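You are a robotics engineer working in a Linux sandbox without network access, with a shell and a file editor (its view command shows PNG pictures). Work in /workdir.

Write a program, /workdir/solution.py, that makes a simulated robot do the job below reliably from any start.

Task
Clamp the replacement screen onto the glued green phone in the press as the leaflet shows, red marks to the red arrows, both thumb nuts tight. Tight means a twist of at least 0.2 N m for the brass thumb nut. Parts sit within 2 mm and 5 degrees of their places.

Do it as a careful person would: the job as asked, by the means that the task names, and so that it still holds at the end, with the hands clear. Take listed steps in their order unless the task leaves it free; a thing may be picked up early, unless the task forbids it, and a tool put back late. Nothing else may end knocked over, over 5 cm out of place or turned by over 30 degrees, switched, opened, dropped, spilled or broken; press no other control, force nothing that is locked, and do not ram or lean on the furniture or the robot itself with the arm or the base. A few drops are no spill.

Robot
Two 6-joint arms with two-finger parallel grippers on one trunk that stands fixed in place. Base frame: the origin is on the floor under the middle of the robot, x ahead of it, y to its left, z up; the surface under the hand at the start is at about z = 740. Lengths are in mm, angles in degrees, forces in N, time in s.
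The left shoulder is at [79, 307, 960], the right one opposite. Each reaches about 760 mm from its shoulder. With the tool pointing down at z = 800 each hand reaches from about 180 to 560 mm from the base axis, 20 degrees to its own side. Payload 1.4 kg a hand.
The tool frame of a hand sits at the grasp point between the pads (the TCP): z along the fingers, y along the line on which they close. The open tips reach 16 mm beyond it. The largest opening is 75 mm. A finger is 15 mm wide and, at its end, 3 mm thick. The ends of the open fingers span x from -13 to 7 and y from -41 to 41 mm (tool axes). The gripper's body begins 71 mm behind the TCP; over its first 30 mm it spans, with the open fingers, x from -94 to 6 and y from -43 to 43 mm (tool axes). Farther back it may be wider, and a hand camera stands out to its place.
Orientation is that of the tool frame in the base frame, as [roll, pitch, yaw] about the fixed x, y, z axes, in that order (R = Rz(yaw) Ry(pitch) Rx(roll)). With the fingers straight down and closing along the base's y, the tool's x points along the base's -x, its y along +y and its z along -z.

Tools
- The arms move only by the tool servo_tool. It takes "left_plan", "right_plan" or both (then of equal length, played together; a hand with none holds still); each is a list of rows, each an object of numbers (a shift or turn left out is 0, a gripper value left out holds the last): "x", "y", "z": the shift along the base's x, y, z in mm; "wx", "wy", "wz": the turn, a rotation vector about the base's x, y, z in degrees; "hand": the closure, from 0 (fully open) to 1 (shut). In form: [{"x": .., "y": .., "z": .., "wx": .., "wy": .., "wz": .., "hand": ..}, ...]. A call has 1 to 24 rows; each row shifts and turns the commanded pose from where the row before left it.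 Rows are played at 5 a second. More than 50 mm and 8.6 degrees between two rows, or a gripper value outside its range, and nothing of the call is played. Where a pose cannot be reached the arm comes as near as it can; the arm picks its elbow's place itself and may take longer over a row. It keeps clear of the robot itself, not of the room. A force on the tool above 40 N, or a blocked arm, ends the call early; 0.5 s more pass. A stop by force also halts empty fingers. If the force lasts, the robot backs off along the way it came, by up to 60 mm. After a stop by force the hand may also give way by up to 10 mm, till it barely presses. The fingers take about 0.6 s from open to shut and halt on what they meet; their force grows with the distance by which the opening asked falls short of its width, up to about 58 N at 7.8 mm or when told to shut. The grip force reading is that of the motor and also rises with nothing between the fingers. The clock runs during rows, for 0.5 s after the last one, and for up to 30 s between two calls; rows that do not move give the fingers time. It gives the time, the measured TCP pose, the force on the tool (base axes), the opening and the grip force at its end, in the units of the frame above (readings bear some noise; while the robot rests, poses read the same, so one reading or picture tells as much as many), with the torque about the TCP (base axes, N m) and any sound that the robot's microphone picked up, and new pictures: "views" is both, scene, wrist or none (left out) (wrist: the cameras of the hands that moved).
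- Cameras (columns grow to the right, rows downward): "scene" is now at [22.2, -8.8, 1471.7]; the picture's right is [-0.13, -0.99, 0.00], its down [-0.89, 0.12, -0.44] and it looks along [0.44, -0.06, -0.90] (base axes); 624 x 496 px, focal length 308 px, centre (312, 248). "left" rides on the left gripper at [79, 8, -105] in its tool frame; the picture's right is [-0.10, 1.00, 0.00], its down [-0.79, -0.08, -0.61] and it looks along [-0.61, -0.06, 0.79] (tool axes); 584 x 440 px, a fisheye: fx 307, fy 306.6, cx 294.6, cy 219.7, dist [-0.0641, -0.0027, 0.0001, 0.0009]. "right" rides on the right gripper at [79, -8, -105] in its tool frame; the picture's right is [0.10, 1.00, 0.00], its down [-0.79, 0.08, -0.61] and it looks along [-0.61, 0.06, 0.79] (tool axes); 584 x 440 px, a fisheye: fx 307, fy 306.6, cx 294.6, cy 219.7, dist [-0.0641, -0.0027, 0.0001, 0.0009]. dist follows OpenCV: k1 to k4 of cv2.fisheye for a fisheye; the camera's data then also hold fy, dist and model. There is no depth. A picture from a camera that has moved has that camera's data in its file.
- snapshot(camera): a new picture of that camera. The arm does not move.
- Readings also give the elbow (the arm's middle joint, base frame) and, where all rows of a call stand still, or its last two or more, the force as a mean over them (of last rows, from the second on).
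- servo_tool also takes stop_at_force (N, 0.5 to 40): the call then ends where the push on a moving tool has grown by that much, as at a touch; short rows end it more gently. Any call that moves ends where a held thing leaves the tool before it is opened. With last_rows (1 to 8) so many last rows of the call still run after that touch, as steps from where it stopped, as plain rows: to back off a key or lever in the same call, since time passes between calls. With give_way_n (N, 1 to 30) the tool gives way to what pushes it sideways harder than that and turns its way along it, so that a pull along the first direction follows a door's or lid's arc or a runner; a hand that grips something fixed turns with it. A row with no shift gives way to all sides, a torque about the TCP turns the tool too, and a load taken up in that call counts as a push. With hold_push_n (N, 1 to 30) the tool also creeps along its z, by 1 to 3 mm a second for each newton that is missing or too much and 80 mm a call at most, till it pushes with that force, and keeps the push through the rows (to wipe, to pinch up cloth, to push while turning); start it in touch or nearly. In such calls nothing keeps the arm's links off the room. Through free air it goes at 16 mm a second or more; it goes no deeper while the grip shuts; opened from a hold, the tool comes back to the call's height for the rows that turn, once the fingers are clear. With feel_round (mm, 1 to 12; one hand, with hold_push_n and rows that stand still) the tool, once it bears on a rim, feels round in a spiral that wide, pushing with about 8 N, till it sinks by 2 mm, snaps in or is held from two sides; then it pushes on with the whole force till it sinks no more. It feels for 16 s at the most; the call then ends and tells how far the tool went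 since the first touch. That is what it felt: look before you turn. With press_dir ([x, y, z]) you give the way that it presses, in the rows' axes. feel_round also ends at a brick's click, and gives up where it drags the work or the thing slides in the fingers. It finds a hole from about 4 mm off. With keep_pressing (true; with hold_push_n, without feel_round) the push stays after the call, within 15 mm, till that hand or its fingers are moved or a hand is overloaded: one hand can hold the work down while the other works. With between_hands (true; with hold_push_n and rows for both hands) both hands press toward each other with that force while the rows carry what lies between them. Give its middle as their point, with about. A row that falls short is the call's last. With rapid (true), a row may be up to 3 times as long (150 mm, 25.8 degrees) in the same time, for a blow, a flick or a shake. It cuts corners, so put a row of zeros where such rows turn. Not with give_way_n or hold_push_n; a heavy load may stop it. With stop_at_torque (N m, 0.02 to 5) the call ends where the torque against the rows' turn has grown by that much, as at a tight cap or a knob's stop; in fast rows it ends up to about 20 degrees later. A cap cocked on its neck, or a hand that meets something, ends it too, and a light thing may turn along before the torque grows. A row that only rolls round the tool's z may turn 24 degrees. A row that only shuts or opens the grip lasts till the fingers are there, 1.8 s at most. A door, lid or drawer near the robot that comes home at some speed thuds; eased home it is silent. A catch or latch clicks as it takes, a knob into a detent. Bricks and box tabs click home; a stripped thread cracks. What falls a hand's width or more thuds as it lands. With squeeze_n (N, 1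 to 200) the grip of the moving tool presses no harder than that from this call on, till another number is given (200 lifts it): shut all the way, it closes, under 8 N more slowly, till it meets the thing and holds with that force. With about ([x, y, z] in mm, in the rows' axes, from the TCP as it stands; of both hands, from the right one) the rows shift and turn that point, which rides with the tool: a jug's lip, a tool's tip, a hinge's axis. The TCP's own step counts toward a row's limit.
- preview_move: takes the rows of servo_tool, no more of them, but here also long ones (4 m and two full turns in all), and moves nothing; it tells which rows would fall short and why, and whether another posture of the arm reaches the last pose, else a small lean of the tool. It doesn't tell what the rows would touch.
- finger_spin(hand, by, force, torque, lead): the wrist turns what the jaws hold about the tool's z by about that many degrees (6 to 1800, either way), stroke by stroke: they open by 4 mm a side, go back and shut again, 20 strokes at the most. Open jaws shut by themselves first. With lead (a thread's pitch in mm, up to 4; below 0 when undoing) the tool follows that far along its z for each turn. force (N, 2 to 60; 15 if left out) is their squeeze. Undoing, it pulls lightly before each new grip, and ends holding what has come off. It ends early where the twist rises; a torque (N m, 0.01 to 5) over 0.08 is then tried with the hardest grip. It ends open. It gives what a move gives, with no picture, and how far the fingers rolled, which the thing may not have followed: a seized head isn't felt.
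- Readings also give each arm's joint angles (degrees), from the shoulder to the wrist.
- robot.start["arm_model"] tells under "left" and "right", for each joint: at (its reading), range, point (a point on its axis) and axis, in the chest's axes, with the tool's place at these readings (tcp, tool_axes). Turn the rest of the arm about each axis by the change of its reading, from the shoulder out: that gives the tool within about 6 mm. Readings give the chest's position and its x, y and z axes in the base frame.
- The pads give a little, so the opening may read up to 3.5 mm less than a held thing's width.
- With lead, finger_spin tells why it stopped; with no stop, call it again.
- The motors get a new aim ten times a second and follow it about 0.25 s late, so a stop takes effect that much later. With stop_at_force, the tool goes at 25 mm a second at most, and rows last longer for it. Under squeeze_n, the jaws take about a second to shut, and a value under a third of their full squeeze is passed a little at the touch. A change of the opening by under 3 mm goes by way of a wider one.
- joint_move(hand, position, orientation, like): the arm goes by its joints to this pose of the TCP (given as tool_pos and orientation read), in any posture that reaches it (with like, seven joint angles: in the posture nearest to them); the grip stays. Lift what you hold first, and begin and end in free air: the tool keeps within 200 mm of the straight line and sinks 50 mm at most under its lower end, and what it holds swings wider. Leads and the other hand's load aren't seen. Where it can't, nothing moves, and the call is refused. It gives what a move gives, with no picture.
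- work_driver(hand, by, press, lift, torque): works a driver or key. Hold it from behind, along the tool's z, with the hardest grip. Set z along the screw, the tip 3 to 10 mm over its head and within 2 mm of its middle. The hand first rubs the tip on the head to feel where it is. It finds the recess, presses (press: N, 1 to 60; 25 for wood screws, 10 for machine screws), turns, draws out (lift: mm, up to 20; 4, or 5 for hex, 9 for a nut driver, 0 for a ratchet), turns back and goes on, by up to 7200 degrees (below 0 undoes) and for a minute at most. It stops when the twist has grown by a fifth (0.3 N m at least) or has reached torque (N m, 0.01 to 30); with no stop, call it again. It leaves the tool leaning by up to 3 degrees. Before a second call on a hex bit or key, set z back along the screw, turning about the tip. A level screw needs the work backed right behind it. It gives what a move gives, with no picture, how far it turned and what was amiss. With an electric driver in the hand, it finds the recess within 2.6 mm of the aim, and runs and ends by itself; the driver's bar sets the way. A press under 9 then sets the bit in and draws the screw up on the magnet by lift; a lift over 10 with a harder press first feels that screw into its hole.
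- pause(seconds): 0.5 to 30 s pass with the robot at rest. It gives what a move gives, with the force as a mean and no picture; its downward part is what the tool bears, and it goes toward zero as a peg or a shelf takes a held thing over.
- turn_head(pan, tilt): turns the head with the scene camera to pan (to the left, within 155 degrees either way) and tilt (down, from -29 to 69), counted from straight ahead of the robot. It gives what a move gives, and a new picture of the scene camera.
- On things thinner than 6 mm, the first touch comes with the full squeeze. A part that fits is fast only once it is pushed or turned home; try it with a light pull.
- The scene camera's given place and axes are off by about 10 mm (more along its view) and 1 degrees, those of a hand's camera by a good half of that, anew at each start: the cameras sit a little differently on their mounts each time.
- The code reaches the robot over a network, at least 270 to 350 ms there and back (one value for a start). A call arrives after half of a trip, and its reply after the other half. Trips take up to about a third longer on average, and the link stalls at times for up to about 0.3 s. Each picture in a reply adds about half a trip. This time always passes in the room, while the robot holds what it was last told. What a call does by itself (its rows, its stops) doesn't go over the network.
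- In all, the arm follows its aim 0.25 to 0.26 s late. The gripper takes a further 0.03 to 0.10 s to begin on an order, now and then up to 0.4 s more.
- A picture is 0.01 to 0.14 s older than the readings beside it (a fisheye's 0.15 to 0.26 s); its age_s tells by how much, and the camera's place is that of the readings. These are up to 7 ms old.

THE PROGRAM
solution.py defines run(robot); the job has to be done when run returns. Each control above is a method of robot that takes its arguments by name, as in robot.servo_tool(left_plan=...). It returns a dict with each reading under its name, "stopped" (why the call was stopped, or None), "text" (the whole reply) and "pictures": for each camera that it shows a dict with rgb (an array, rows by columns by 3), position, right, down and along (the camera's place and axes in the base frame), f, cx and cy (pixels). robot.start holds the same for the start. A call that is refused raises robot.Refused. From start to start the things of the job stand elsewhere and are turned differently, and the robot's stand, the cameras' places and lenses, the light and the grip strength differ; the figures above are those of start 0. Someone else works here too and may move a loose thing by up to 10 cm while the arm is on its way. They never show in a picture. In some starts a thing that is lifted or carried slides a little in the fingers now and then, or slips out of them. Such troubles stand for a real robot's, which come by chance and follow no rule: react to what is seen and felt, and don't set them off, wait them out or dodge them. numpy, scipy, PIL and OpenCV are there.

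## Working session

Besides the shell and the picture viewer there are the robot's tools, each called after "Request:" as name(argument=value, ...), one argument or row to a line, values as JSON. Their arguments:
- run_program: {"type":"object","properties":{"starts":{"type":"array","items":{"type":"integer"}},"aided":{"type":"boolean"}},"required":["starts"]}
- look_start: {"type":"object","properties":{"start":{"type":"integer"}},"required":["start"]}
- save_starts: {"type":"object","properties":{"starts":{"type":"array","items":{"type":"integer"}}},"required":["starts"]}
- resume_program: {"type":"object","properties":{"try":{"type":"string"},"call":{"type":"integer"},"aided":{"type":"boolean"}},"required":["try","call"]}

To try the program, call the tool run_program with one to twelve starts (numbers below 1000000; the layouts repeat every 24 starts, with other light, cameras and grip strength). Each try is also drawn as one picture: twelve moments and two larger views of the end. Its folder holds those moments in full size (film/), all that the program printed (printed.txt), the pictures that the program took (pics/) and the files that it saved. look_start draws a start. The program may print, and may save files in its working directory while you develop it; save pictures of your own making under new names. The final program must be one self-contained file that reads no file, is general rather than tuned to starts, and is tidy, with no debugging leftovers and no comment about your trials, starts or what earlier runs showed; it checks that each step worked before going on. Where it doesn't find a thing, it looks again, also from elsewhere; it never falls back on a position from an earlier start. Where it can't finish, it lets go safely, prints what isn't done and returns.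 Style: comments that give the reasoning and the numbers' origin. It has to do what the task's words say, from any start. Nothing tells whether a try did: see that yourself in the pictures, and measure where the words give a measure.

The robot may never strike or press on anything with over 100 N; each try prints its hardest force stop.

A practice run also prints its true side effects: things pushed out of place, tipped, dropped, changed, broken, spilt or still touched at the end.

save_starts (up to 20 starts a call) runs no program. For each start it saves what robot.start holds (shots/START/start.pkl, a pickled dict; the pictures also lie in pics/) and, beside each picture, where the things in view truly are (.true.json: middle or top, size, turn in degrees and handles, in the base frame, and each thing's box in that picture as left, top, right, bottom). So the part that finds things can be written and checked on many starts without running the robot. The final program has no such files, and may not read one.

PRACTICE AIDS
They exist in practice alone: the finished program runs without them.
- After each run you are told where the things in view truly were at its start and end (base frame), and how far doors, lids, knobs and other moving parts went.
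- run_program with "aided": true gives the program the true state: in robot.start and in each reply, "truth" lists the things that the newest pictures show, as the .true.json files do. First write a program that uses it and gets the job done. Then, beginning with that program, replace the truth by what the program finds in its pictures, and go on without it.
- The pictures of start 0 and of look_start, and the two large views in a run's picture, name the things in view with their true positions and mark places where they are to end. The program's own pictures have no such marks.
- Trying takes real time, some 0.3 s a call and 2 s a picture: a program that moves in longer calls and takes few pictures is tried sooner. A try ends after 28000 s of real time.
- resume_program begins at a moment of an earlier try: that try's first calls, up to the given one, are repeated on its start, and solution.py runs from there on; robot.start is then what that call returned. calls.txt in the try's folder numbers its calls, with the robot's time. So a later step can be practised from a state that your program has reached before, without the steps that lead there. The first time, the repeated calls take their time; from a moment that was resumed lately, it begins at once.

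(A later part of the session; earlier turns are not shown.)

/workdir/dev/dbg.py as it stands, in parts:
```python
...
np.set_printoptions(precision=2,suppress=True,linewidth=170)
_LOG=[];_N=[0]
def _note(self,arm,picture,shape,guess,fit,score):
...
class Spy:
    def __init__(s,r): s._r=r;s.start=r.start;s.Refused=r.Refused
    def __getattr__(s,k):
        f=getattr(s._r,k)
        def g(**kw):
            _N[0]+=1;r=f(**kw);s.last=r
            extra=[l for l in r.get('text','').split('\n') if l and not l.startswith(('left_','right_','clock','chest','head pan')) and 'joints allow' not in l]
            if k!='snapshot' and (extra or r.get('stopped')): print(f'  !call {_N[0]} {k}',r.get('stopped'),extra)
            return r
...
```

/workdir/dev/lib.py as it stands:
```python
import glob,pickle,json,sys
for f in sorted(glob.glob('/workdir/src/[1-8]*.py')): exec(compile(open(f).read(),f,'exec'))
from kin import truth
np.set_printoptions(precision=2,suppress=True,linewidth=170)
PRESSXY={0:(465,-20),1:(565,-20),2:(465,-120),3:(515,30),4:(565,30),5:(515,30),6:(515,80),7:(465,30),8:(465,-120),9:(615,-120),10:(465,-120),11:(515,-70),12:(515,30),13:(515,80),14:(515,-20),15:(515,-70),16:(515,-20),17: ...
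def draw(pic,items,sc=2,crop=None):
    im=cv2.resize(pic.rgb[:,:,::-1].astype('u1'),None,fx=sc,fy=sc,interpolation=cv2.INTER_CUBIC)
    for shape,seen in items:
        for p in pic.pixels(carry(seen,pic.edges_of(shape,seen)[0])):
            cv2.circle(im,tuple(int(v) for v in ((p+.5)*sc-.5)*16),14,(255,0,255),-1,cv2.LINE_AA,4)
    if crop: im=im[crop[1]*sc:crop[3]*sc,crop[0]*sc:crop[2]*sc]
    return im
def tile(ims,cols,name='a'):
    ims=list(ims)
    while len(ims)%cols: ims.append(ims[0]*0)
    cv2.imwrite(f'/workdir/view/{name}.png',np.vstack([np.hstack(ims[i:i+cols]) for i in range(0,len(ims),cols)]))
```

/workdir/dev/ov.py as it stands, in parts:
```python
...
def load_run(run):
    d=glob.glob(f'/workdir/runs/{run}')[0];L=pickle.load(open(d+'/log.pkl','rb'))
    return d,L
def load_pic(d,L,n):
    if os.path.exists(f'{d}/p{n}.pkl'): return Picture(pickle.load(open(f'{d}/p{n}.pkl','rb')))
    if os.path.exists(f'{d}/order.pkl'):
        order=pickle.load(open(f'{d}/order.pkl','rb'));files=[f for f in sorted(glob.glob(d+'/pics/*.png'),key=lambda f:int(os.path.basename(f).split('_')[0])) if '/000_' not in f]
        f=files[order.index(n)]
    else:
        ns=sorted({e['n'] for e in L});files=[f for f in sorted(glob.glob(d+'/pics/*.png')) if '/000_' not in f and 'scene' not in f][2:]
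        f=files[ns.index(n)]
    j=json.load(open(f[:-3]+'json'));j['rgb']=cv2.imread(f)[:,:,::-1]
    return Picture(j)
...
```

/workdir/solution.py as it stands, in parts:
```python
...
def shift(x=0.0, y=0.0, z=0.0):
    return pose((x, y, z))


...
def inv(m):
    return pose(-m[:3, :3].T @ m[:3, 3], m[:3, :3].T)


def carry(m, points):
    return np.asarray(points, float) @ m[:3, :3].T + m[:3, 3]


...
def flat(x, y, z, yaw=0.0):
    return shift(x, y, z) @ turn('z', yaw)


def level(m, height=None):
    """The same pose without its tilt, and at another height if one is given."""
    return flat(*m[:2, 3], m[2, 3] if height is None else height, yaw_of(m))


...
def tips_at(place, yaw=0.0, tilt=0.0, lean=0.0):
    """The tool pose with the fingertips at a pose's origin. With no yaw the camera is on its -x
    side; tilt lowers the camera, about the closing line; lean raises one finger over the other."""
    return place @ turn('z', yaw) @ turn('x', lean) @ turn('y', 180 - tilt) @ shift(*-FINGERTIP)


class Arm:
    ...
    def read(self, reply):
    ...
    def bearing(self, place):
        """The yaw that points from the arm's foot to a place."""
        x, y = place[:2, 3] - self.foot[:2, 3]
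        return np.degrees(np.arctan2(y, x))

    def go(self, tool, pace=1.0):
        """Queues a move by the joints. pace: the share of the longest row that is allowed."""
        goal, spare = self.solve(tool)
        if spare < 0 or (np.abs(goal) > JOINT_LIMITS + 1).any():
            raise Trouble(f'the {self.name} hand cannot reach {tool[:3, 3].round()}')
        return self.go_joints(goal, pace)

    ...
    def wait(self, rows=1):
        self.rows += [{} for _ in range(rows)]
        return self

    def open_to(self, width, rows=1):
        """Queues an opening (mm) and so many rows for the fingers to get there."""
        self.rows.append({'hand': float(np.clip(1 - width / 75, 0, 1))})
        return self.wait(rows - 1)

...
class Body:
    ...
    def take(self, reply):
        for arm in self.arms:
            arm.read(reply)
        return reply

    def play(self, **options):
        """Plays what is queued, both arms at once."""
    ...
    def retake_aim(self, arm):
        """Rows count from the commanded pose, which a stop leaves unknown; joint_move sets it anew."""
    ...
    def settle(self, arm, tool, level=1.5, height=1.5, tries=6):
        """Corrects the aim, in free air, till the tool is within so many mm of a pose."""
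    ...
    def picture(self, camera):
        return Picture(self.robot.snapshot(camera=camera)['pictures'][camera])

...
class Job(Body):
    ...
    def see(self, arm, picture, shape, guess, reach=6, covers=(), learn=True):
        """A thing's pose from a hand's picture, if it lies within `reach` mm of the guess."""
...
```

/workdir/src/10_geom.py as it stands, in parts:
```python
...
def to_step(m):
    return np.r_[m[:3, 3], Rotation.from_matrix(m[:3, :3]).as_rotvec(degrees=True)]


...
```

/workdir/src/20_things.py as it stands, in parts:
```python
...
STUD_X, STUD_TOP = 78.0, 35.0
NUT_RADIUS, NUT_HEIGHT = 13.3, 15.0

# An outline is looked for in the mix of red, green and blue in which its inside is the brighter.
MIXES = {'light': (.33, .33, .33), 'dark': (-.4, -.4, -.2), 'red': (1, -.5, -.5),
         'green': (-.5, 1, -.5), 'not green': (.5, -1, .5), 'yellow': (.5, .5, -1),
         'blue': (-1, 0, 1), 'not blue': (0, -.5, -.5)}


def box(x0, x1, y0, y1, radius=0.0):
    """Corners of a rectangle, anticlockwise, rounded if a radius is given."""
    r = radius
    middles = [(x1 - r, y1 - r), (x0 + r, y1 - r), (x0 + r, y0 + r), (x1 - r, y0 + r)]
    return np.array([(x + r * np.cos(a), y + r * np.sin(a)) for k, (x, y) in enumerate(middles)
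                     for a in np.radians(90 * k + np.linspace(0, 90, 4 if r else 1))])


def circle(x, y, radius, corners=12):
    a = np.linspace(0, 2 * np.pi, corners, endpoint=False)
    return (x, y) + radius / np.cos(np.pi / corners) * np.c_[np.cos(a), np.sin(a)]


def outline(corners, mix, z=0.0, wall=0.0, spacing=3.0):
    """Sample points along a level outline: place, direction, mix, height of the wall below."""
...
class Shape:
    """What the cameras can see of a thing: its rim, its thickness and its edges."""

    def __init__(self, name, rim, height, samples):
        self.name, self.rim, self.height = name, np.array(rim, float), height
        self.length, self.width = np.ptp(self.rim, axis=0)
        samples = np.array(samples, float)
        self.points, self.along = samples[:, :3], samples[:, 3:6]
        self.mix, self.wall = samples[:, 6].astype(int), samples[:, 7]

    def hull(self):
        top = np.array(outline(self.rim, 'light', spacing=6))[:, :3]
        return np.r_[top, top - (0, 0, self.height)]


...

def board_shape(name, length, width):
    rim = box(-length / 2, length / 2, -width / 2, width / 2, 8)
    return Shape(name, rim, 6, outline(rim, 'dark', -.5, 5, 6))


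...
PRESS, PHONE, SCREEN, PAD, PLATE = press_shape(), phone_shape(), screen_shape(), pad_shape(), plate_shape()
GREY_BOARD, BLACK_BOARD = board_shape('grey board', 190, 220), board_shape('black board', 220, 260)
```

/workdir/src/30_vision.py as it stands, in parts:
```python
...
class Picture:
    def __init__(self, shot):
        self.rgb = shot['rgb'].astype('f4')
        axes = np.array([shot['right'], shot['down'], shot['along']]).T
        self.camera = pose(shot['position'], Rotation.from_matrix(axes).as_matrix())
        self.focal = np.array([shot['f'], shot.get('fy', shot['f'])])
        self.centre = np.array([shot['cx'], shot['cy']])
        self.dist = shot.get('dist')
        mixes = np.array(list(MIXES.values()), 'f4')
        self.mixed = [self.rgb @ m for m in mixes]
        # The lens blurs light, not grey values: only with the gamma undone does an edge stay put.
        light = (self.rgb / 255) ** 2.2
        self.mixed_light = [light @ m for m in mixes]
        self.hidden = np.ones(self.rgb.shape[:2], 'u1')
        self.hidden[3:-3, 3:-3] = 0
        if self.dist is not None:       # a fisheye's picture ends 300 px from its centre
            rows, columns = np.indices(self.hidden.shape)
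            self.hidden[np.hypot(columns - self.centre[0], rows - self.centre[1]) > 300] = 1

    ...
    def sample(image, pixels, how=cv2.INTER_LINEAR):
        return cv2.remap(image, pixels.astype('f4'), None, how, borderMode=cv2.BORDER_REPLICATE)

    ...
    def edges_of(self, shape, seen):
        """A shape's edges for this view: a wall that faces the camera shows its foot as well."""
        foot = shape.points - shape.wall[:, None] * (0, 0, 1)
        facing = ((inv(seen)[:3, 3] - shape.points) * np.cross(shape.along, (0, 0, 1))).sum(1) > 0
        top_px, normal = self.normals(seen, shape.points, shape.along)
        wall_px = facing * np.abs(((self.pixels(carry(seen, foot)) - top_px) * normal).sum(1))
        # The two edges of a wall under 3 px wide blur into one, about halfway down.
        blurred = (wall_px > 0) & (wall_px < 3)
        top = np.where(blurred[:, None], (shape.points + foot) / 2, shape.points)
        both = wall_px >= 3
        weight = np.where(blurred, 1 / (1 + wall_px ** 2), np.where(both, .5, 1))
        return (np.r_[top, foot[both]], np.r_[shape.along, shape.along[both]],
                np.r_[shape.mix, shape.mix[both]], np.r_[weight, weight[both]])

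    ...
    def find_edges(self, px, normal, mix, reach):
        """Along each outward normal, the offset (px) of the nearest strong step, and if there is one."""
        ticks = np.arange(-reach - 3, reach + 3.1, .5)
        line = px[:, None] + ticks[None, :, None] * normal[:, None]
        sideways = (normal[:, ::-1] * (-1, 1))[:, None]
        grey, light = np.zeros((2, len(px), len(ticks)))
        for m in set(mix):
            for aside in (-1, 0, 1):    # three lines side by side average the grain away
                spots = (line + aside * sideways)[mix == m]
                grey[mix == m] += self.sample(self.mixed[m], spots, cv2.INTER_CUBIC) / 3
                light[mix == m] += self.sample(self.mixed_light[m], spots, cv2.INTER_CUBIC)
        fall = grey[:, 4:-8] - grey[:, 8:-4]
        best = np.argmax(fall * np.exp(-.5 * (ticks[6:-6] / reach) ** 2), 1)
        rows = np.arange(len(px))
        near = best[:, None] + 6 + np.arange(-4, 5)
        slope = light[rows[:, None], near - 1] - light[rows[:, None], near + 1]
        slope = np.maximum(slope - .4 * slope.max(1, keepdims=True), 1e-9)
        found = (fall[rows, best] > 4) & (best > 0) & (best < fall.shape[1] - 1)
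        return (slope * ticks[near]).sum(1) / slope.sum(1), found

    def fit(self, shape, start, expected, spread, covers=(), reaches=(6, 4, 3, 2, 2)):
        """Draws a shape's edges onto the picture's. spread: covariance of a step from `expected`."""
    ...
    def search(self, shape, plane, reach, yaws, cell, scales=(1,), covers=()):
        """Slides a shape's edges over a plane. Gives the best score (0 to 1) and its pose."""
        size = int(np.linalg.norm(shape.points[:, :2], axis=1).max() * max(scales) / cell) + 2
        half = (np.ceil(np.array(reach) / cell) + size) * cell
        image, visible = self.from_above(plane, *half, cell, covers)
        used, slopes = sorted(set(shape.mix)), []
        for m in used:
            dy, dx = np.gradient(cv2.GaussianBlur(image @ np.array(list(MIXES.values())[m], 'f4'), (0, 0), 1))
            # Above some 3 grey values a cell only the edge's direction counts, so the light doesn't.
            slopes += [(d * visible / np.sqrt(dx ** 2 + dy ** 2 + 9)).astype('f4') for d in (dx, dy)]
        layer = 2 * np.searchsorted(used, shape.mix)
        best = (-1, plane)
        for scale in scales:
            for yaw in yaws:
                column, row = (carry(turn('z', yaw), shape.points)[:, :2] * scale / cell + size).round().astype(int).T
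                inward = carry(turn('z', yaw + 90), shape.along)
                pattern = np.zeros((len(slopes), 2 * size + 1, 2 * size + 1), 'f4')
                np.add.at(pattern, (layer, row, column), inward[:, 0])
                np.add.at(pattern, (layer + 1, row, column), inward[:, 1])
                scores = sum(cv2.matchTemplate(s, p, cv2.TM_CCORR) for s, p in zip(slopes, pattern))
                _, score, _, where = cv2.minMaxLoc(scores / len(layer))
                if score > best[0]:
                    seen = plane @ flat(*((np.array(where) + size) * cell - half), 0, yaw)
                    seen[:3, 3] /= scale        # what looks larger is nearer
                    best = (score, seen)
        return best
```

View /workdir/view/b.png

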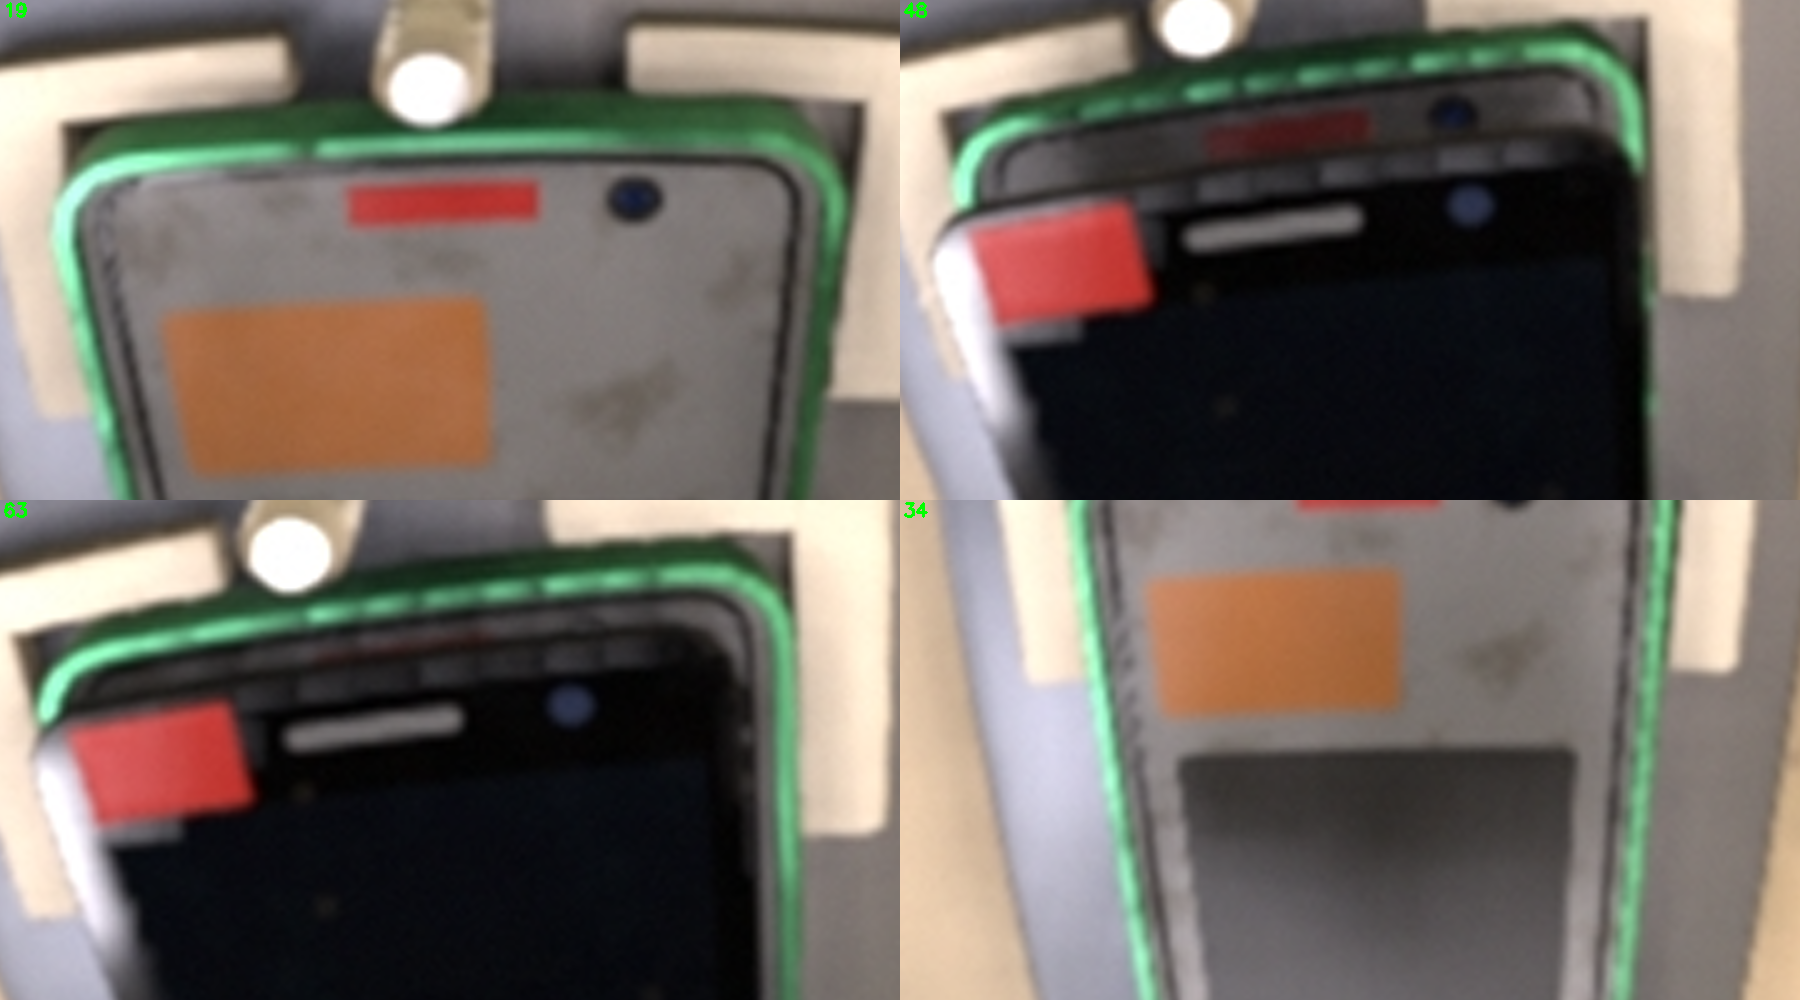

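View /workdir/view/a.png

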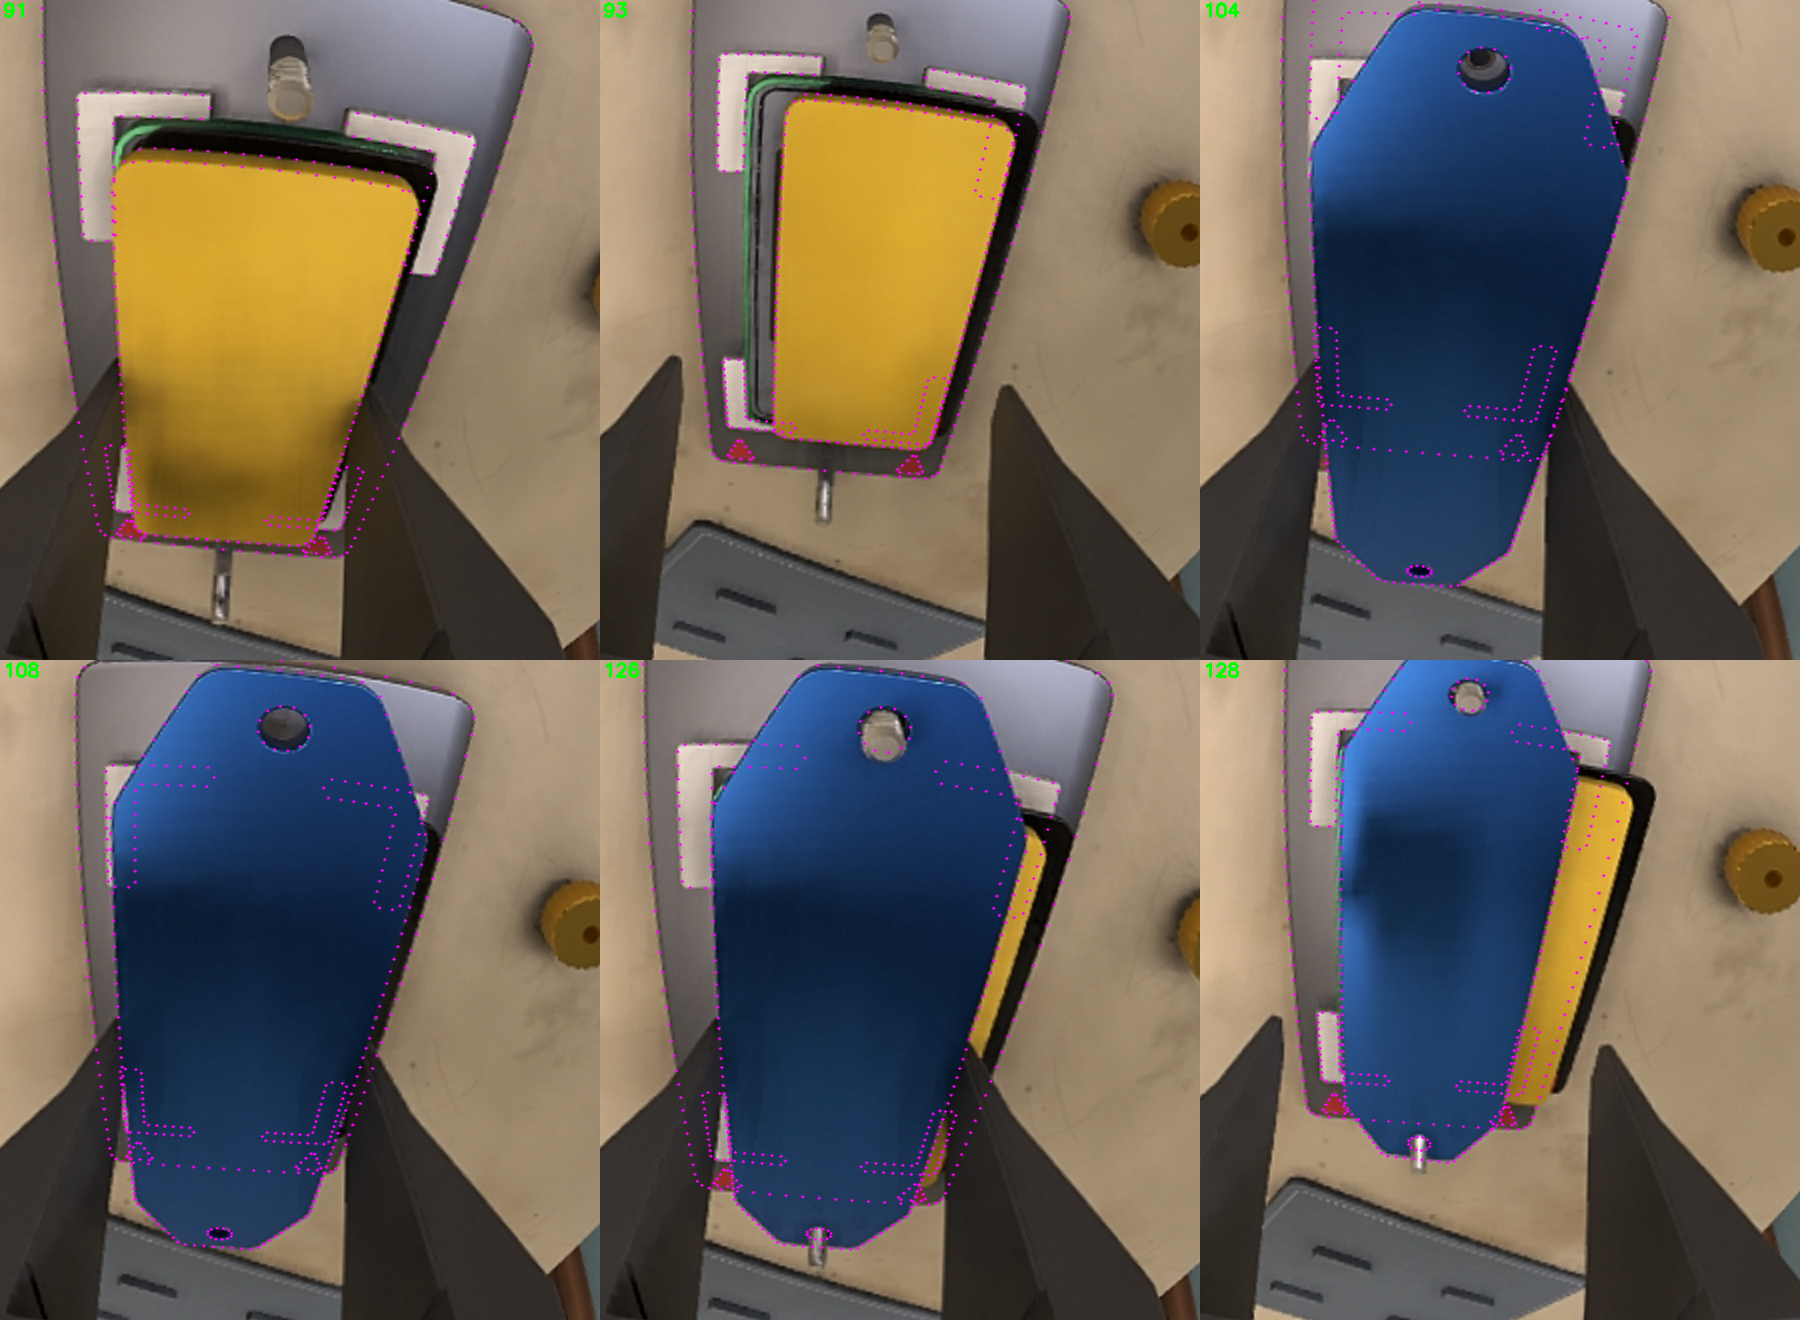

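```bash
cd /workdir && python3 - <<'E'
s=open('src/20_things.py').read()
s=s.replace('''def board_shape(''','''def nut_shape():
    rim = circle(0, 0, NUT_RADIUS, 36)
    return Shape('nut', rim, NUT_HEIGHT, outline(rim, 'yellow', 0, NUT_HEIGHT) + outline(circle(0, 0, 2.8), 'dark'))


def board_shape(''')
s=s.replace("GREY_BOARD, BLACK_BOARD =","NUT = nut_shape()\nGREY_BOARD, BLACK_BOARD =")
open('src/20_things.py','w').write(s)
E
cat > dev/mkstate.py <<'E'
import sys,base64
print('import base64\nSTATE=pickle.loads(base64.b64decode(%r))'%base64.b64encode(open(sys.argv[1],'rb').read()))
E
cat > dev/e7.py <<'E'
def run(robot):
    j=Job(Spy(robot))
    for a,s in zip(j.arms,STATE): a.belief,a.doubt,a.mount=s
    press=STATE[2];a=j.right;j.retake_aim(a)
    where=flat(358,-52,755,0)
    yaw=a.bearing(where)
    for above,reach in ((55,40),(14,6)):
        a.go(tips_at(shift(*where[:3,3])@shift(z=above),yaw)).wait();j.play()
        try: where=j.see(a,j.picture('right'),NUT,level(where,755),reach,learn=False)
        except Trouble as t: print(t)
    T=tips_at(shift(*where[:2,3],755-9),yaw)
    a.open_to(45).go(T,.2).wait();j.settle(a,T,.8,1.2)
    a.open_to(0,3);j.play(squeeze_n=25);print('opening',a.opening)
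    held=inv(a.tool)@flat(*a.tips[:2,3],755)
    stud=press@shift(STUD_X,0,STUD_TOP);yaw=a.bearing(stud)
    a.go(shift(z=65)@T,.6).go(tips_at(shift(*stud[:3,3])@shift(z=18),yaw),.6).wait();j.play()
    for k in range(2):
        pic=j.picture('right')
        try: held=inv(a.tool)@j.see(a,pic,NUT,a.tool@held,learn=False)
        except Trouble as t: print(t)
        print('held',held[:3,3])
        nutc=carry(inv(a.mount)@held,NUT.hull())
        plate=j.see(a,pic,PLATE,level(press,776),20 if k==0 else 6,[nutc],learn=False)
        press=j.see(a,pic,PRESS,level(plate,755),6,[nutc,carry(inv(a.camera)@plate,PLATE.hull())])
        stud=level(press)@shift(STUD_X,0,STUD_TOP)
        T=tips_at(shift(),yaw);T[:3,3]=stud[:3,3]+(0,0,15)-T[:3,:3]@held[:3,3]
        a.go(shift(z=4)@T,.2).wait();j.settle(a,shift(z=4)@T,.6,1.5)
    for z in (1,-2,-5,-8):
        a.go(shift(z=z)@T).wait();j.play();print('down',z,a.tool[:3,3]-T[:3,3],a.force,a.torque)
    j.picture('right');print('call',_N[0])
    for k in range(12):
        r=j.take(j.robot.finger_spin(hand='right',by=720 if k else 360,force=15,torque=.3,lead=1))
        print('spin',r['clock'],a.tool[:3,3]-T[:3,3],a.joints,a.force,a.torque,a.opening)
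        j.picture('right');print([(t['name'][:9],t['centre'],t['yaw'],t['tilt']) for t in j.robot.last['truth'] if 'nut' in t['name'] or 'press base' in t['name'] or 'plate' in t['name']])
        if r['stopped'] or 'twist' in r['text']: break
E
(cat src/[1-8]*.py dev/dbg.py; python3 dev/mkstate.py runs/010_start0/state.pkl; cat dev/e7.py) > solution.py
```

```text
(no output)
```

Request:
resume_program(
  try="010_start0",
  call=128,
  aided=true,
)

```text
start 0: the program crashed; ended at 192 s after 0 calls; force stops 0; side effects: none; picture: runs/011_start0/film.png
truly, at the start (base frame, mm): glued green phone middle [439.0, 298.0, 757.0], turned -120.0 degrees; replacement screen middle [522.0, 250.0, 754.0], turned -120.0 degrees; yellow rubber pad middle [415.0, -297.0, 756.0], turned -68.0 degrees; blue pressure plate middle [496.0, -263.0, 757.0], turned -68.0 degrees; brass thumb nut middle [411.0, -393.0, 753.0], turned 101.0 degrees; brass thumb nut middle [365.0, -57.0, 747.0], turned -20.0 degrees; black press board middle [418.0, -295.0, 747.0], turned -68.0 degrees; screen press base middle [465.0, -20.0, 765.0], turned -90.0 degrees; grey screen board middle [479.0, 275.0, 746.0], turned -120.0 degrees
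truly, at the end (base frame, mm): glued green phone middle [465.0, -21.0, 758.0], turned -90.0 degrees; replacement screen middle [442.0, -21.0, 762.0], turned -90.0 degrees; yellow rubber pad middle [448.0, -19.0, 766.0], turned -90.0 degrees; blue pressure plate middle [465.0, -20.0, 772.0], turned -90.0 degrees; brass thumb nut middle [411.0, -393.0, 753.0], turned 101.0 degrees; brass thumb nut middle [365.0, -57.0, 747.0], turned -20.0 degrees; screen press base middle [465.0, -20.0, 765.0], turned -90.0 degrees; black press board middle [418.0, -295.0, 747.0], turned -68.0 degrees; press leaflet middle [773.0, -45.0, 873.0], turned -82.0 degrees; grey screen board middle [479.0, 275.0, 746.0], turned -120.0 degrees
Traceback (most recent call last):
  File "solution.py", line 704, in run
    j=Job(Spy(robot))
  File "solution.py", line 569, in __init__
    super().__init__(robot)
    ~~~~~~~~~~~~~~~~^^^^^^^
  File "solution.py", line 509, in __init__
    self.arms = self.left, self.right = Arm('left', robot.start), Arm('right', robot.start)
                                        ~~~^^^^^^^^^^^^^^^^^^^^^
  File "solution.py", line 381, in __init__
    self.mount = inv(self.tool) @ Picture(start['pictures'][name]).camera
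                                          ~~~~~~~~~~~~~~~~~^^^^^^
KeyError: 'left'
```

```bash
cd /workdir && python3 - <<'E'
s=open('dev/dbg.py').read()
s=s.replace("    def __init__(s,r): s._r=r;s.start=r.start;s.Refused=r.Refused\n","""    def __init__(s,r):
        s._r=r;s.start=r.start;s.Refused=r.Refused
        if not {'left','right'}<=set(r.start.get('pictures') or {}):
            s.start=s.pause(seconds=.5);s.start['pictures']={c:s.snapshot(camera=c)['pictures'][c] for c in ('left','right')}
""")
s=s.replace("            _N[0]+=1;r=f(**kw);s.last=r\n","""            _N[0]+=1;r=f(**kw);s.last=r
            if r.get('pictures'): _ORDER.extend([_N[0]]*len(r['pictures']));pickle.dump(_ORDER,open('order.pkl','wb'))
""").replace("_LOG=[];","_ORDER=[];_LOG=[];")
open('dev/dbg.py','w').write(s)
E
(cat src/[1-8]*.py dev/dbg.py; python3 dev/mkstate.py runs/010_start0/state.pkl; cat dev/e7.py) > solution.py
```

```text
(no output)
```

Request:
resume_program(
  try="010_start0",
  call=128,
  aided=true,
)

```text
start 0: the program crashed; ended at 225 s after 24 calls; force stops 0; side effects: sp nut1 is still touched; picture: runs/012_start0/film.png
truly, at the start (base frame, mm): glued green phone middle [439.0, 298.0, 757.0], turned -120.0 degrees; replacement screen middle [522.0, 250.0, 754.0], turned -120.0 degrees; yellow rubber pad middle [415.0, -297.0, 756.0], turned -68.0 degrees; blue pressure plate middle [496.0, -263.0, 757.0], turned -68.0 degrees; brass thumb nut middle [411.0, -393.0, 753.0], turned 101.0 degrees; brass thumb nut middle [365.0, -57.0, 747.0], turned -20.0 degrees; black press board middle [418.0, -295.0, 747.0], turned -68.0 degrees; screen press base middle [465.0, -20.0, 765.0], turned -90.0 degrees; grey screen board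 middle [479.0, 275.0, 746.0], turned -120.0 degrees
truly, at the end (base frame, mm): glued green phone middle [465.0, -21.0, 758.0], turned -90.0 degrees; replacement screen middle [442.0, -21.0, 762.0], turned -90.0 degrees; yellow rubber pad middle [448.0, -19.0, 766.0], turned -90.0 degrees; blue pressure plate middle [465.0, -19.0, 772.0], turned -90.0 degrees; brass thumb nut middle [458.0, -101.0, 802.0], turned -32.0 degrees; screen press base middle [465.0, -20.0, 765.0], turned -90.0 degrees; black press board middle [418.0, -295.0, 747.0], turned -68.0 degrees; press leaflet middle [773.0, -45.0, 873.0], turned -82.0 degrees; grey screen board middle [479.0, 275.0, 746.0], turned -120.0 degrees
  see#6 r nut score 0.98 share 0.72 hits 32 at [357.9  -51.46 752.39   3.85  -4.17  12.04] vs guess [-0.1   0.54 -2.61  3.85 -4.17 12.04] off [ 0.28 -0.09  0.38  0.58 -1.36 -1.69]
  see#8 r nut score 0.43 share 0.33 hits 16 at [350.85 -57.07 763.39   0.59  -0.87  11.91] vs guess [-8.05 -4.03  8.39  0.5  -0.92 -0.  ] off [ 0.28 -0.09  0.38  0.58 -1.36 -1.69]
the nut is not where it was expected
  settle True in 6 calls, to call 14 [ 0.3  -0.39  0.26  0.03 -0.1  -0.1 ]
opening 26.5
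  see#17 r nut score 0.40 share 0.20 hits 7 at [448.62 -97.96 827.08   4.22  -1.26 -11.83] vs guess [-9.55 -7.71 10.81  4.4  -0.41  0.  ] off [ 0.28 -0.09  0.38  0.58 -1.36 -1.69]
the nut is not where it was expected
held [0.99 0.01 6.07]
  see#17 r plate score 0.67 share 0.83 hits 94 at [457.72 -16.12 775.57  -3.76   4.59 -89.25] vs guess [ 1.14 -0.7  -0.43 -5.32  0.55  0.25] off [ 0.28 -0.09  0.38  0.58 -1.36 -1.69]
  see#17 r press score 0.36 share 0.55 hits 70 at [453.44 -17.24 757.16   2.94  -3.6  -89.72] vs guess [ 1.07 -4.3   2.16  4.16 -0.45 -0.41] off [ 0.28 -0.09  0.38  0.58 -1.36 -1.69]
  settle True in 6 calls, to call 23 [-0.05  0.09 -0.97 -0.02  0.15  0.04]
  see#24 r nut score 0.44 share 0.36 hits 12 at [ 442.92 -101.98  823.21    1.8    -3.32  -12.14] vs guess [-9.14 -8.99 12.98  2.29 -3.26 -0.  ] off [ 0.28 -0.09  0.38  0.58 -1.36 -1.69]
the nut is not where it was expected
held [0.99 0.01 6.07]
  see#24 r plate score 0.58 share 0.83 hits 88 at [457.34 -15.2  777.87  -4.23   4.02 -89.46] vs guess [-2.02  3.91  1.87 -5.26 -0.12  0.24] off [ 0.28 -0.09  0.38  0.58 -1.36 -1.69]
  see#24 r press score 0.34 share 0.39 hits 45 at [453.83 -17.46 758.88   0.52  -2.   -90.36] vs guess [ 2.23 -3.53  3.88  1.6  -0.94 -0.84] off [ 0.28 -0.09  0.38  0.58 -1.36 -1.69]
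Traceback (most recent call last):
  File "solution.py", line 730, in run
    press=j.see(a,pic,PRESS,level(plate,755),6,[nutc,carry(inv(a.camera)@plate,PLATE.hull())])
  File "solution.py", line 603, in see
    raise Trouble(f'the {shape.name} is not where it was expected')
<run_path>.Trouble: the press is not where it was expected
```

```bash
cd /workdir && ls runs/012_start0/pics | grep png | tr '\n' ' '; python3 dev/ov.py 012_start0 2 2 80,30,530,380 1 6 8 17 24
```

```text
157_right.png 159_left.png 160_right.png 163_right.png 165_right.png 176_right.png 183_right.png 
```

View /workdir/view/a.png

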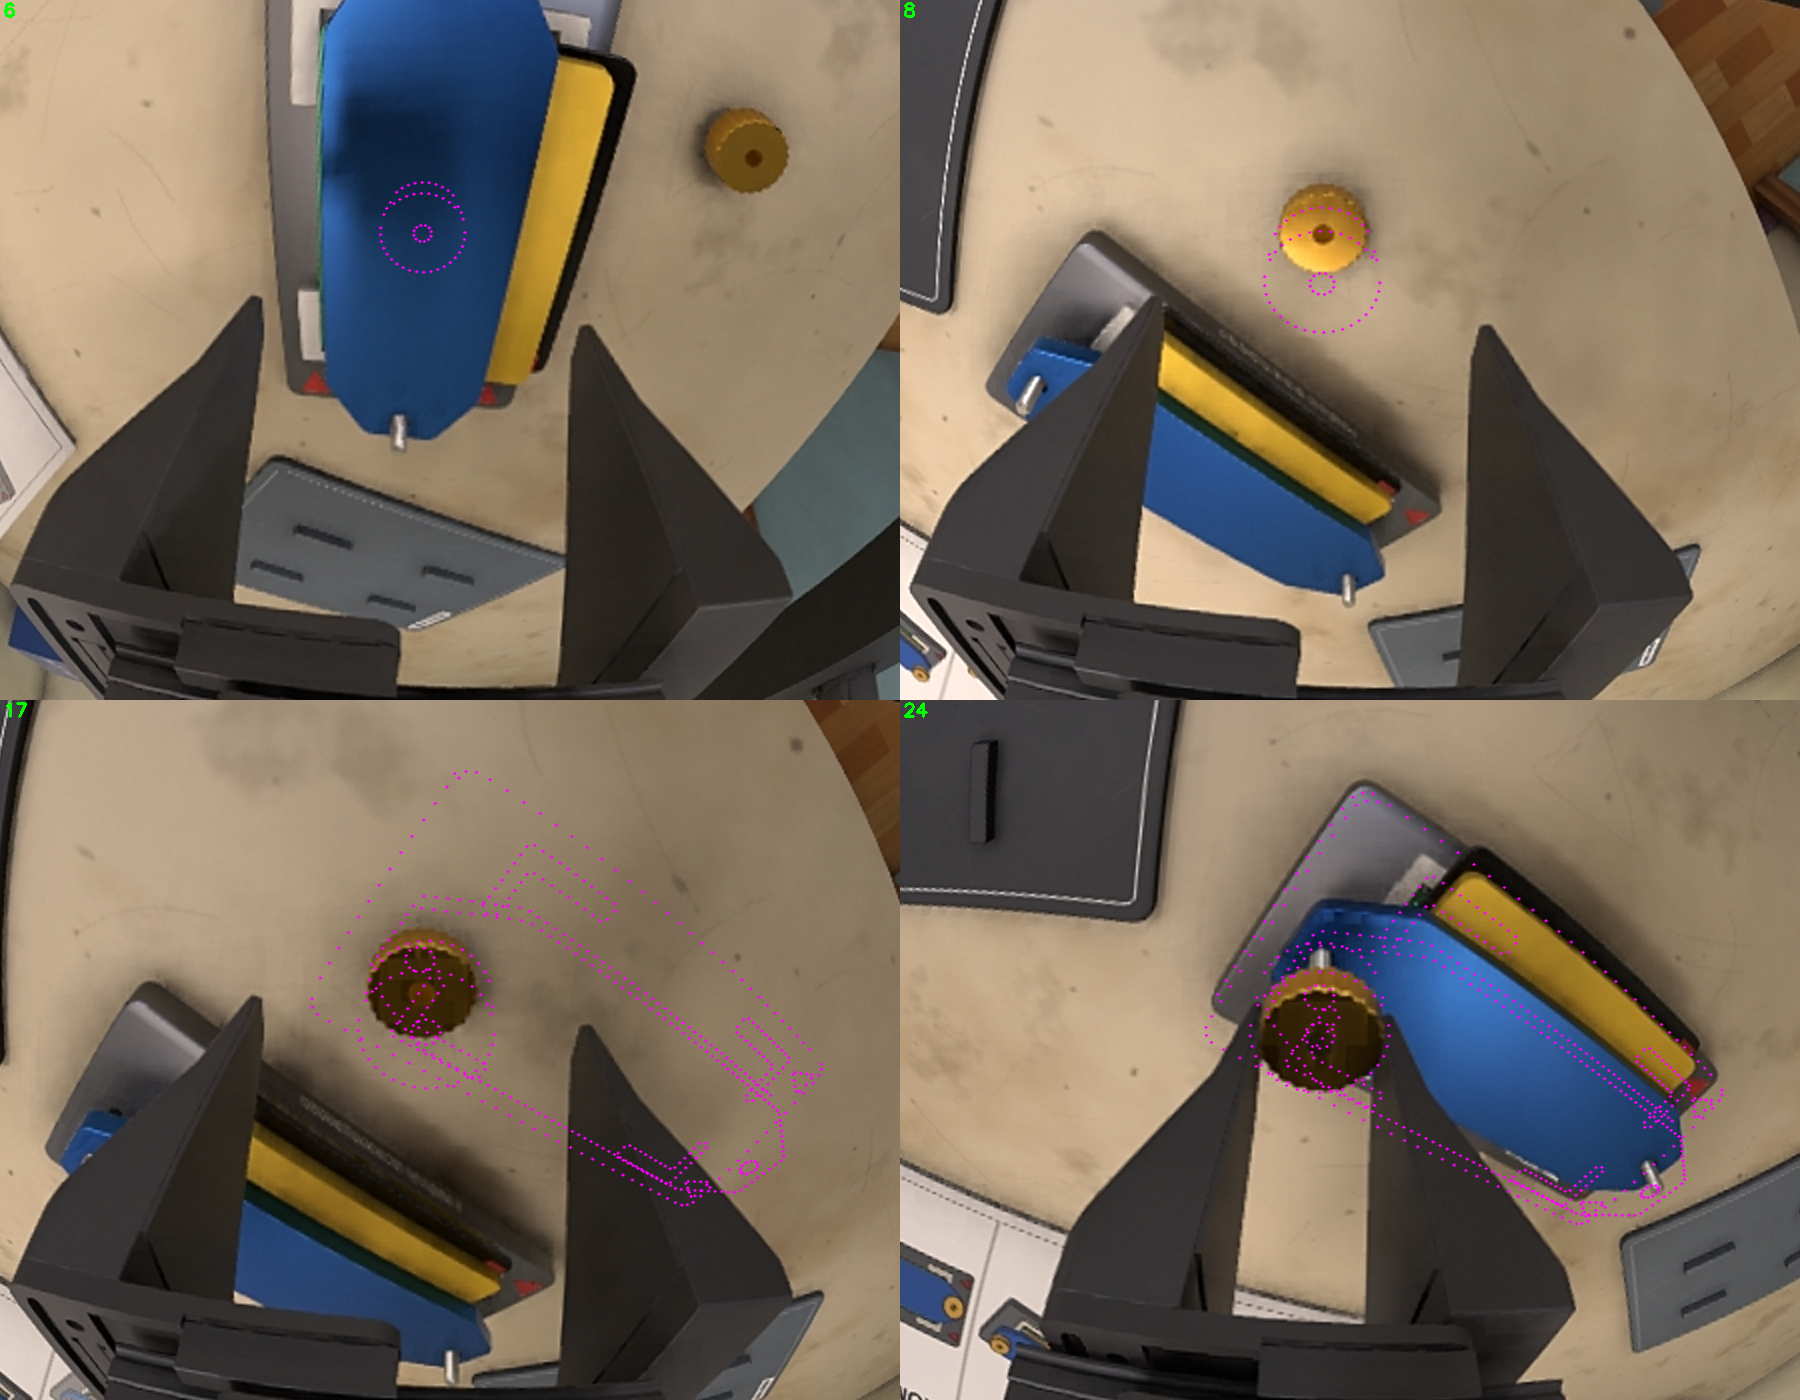

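```bash
cd /workdir && python3 - <<'E'
s=open('dev/ov.py').read()
s=s.replace("f=files[order.index(n)]","f=files[order.index(n)-len(order)]")
open('dev/ov.py','w').write(s)
s=open('src/20_things.py').read()
a=s.index("# An outline is looked");b=s.index("def box(")
s=s[:a]+'''# An outline is looked for in the mix of red, green and blue in which its inside is the brighter.
MIXES = {'light': (.33, .33, .33), 'dark': (-.4, -.4, -.2), 'red': (1, -.5, -.5),
         'green': (-.5, 1, -.5), 'not green': (.5, -1, .5), 'yellow': (.5, .5, -1),
         'blue': (-1, 0, 1), 'not blue': (0, -.5, -.5), 'brass': (.5, .5, -1)}


def mixed(rgb, mix):
    name = list(MIXES)[mix]
    grey = rgb @ np.array(MIXES[name], 'f4')
    # Brass mirrors the room, from near black to near white: only its hue's depth is to be trusted.
    return grey * 170 / (rgb[..., 0] + 30) if name == 'brass' else grey


'''+s[b:]
s=s.replace("outline(rim, 'yellow', 0, NUT_HEIGHT) + outline(circle(0, 0, 2.8), 'dark'))","outline(rim, 'brass', -.4, NUT_HEIGHT - .8), mirrors=True)")
s=s.replace("def __init__(self, name, rim, height, samples):\n","def __init__(self, name, rim, height, samples, mirrors=False):\n        self.mirrors = mirrors\n")
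open('src/20_things.py','w').write(s)
s=open('src/30_vision.py').read()
s=s.replace('''        mixes = np.array(list(MIXES.values()), 'f4')
        self.mixed = [self.rgb @ m for m in mixes]
''','').replace('''        light = (self.rgb / 255) ** 2.2
        self.mixed_light = [light @ m for m in mixes]
''','''        self.light = 255 * (self.rgb / 255) ** 2.2
''').replace("self.sample(self.mixed[m], spots, cv2.INTER_CUBIC) / 3","mixed(self.sample(self.rgb, spots, cv2.INTER_CUBIC), m) / 3").replace("self.sample(self.mixed_light[m], spots, cv2.INTER_CUBIC)","mixed(self.sample(self.rgb if m == 8 else self.light, spots, cv2.INTER_CUBIC), m)")
s=s.replace("image @ np.array(list(MIXES.values())[m], 'f4')","mixed(image, m)")
s=s.replace("np.r_[weight, weight[both]])","np.r_[weight * ~(both & shape.mirrors), weight[both]])")
open('src/30_vision.py','w').write(s)
E
cat > dev/a14.py <<'E'
from ov import *
d,L=load_run('012_start0');ims=[]
for e in L:
    if e['shape']!='nut':continue
    p=load_pic(d,L,e['n']);ex=inv(e['camera'])@e['guess']
    sc,st=p.search(NUT,ex,(10,10),[0],.8,(.92,.96,1,1.04))
    f=p.fit(NUT,st,st,np.diag(np.square([10,10,10,1,1,.1])),(),(5,4,3,2,2))
    print(sc,f.share,to_step(e['camera']@f.seen),to_step(e['mount']@f.seen)[:3])
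    ims.append(draw(p,[(NUT,f.seen)],5,(220,100,360,240)))
tile(ims,2)
E
cd dev && python3 a14.py
```

```text
0.9511410593986511 0.8494008783625092 [357.76 -51.57 756.01   0.09  -0.     0.  ] [ 0.17 -0.17 68.94]
0.9208053946495056 0.7043971241471104 [357.98 -50.1  751.46   0.02   0.02  11.91] [ 0.73  0.12 31.55]
0.897516667842865 0.7507264268535567 [455.15 -95.04 819.81  -0.1   -0.45 -11.85] [ 6.15 -0.26  2.55]
0.9124781489372253 0.6953157315385365 [450.41 -96.93 812.39  -0.09   0.2  -12.15] [ 4.76 -0.05  3.88]
```

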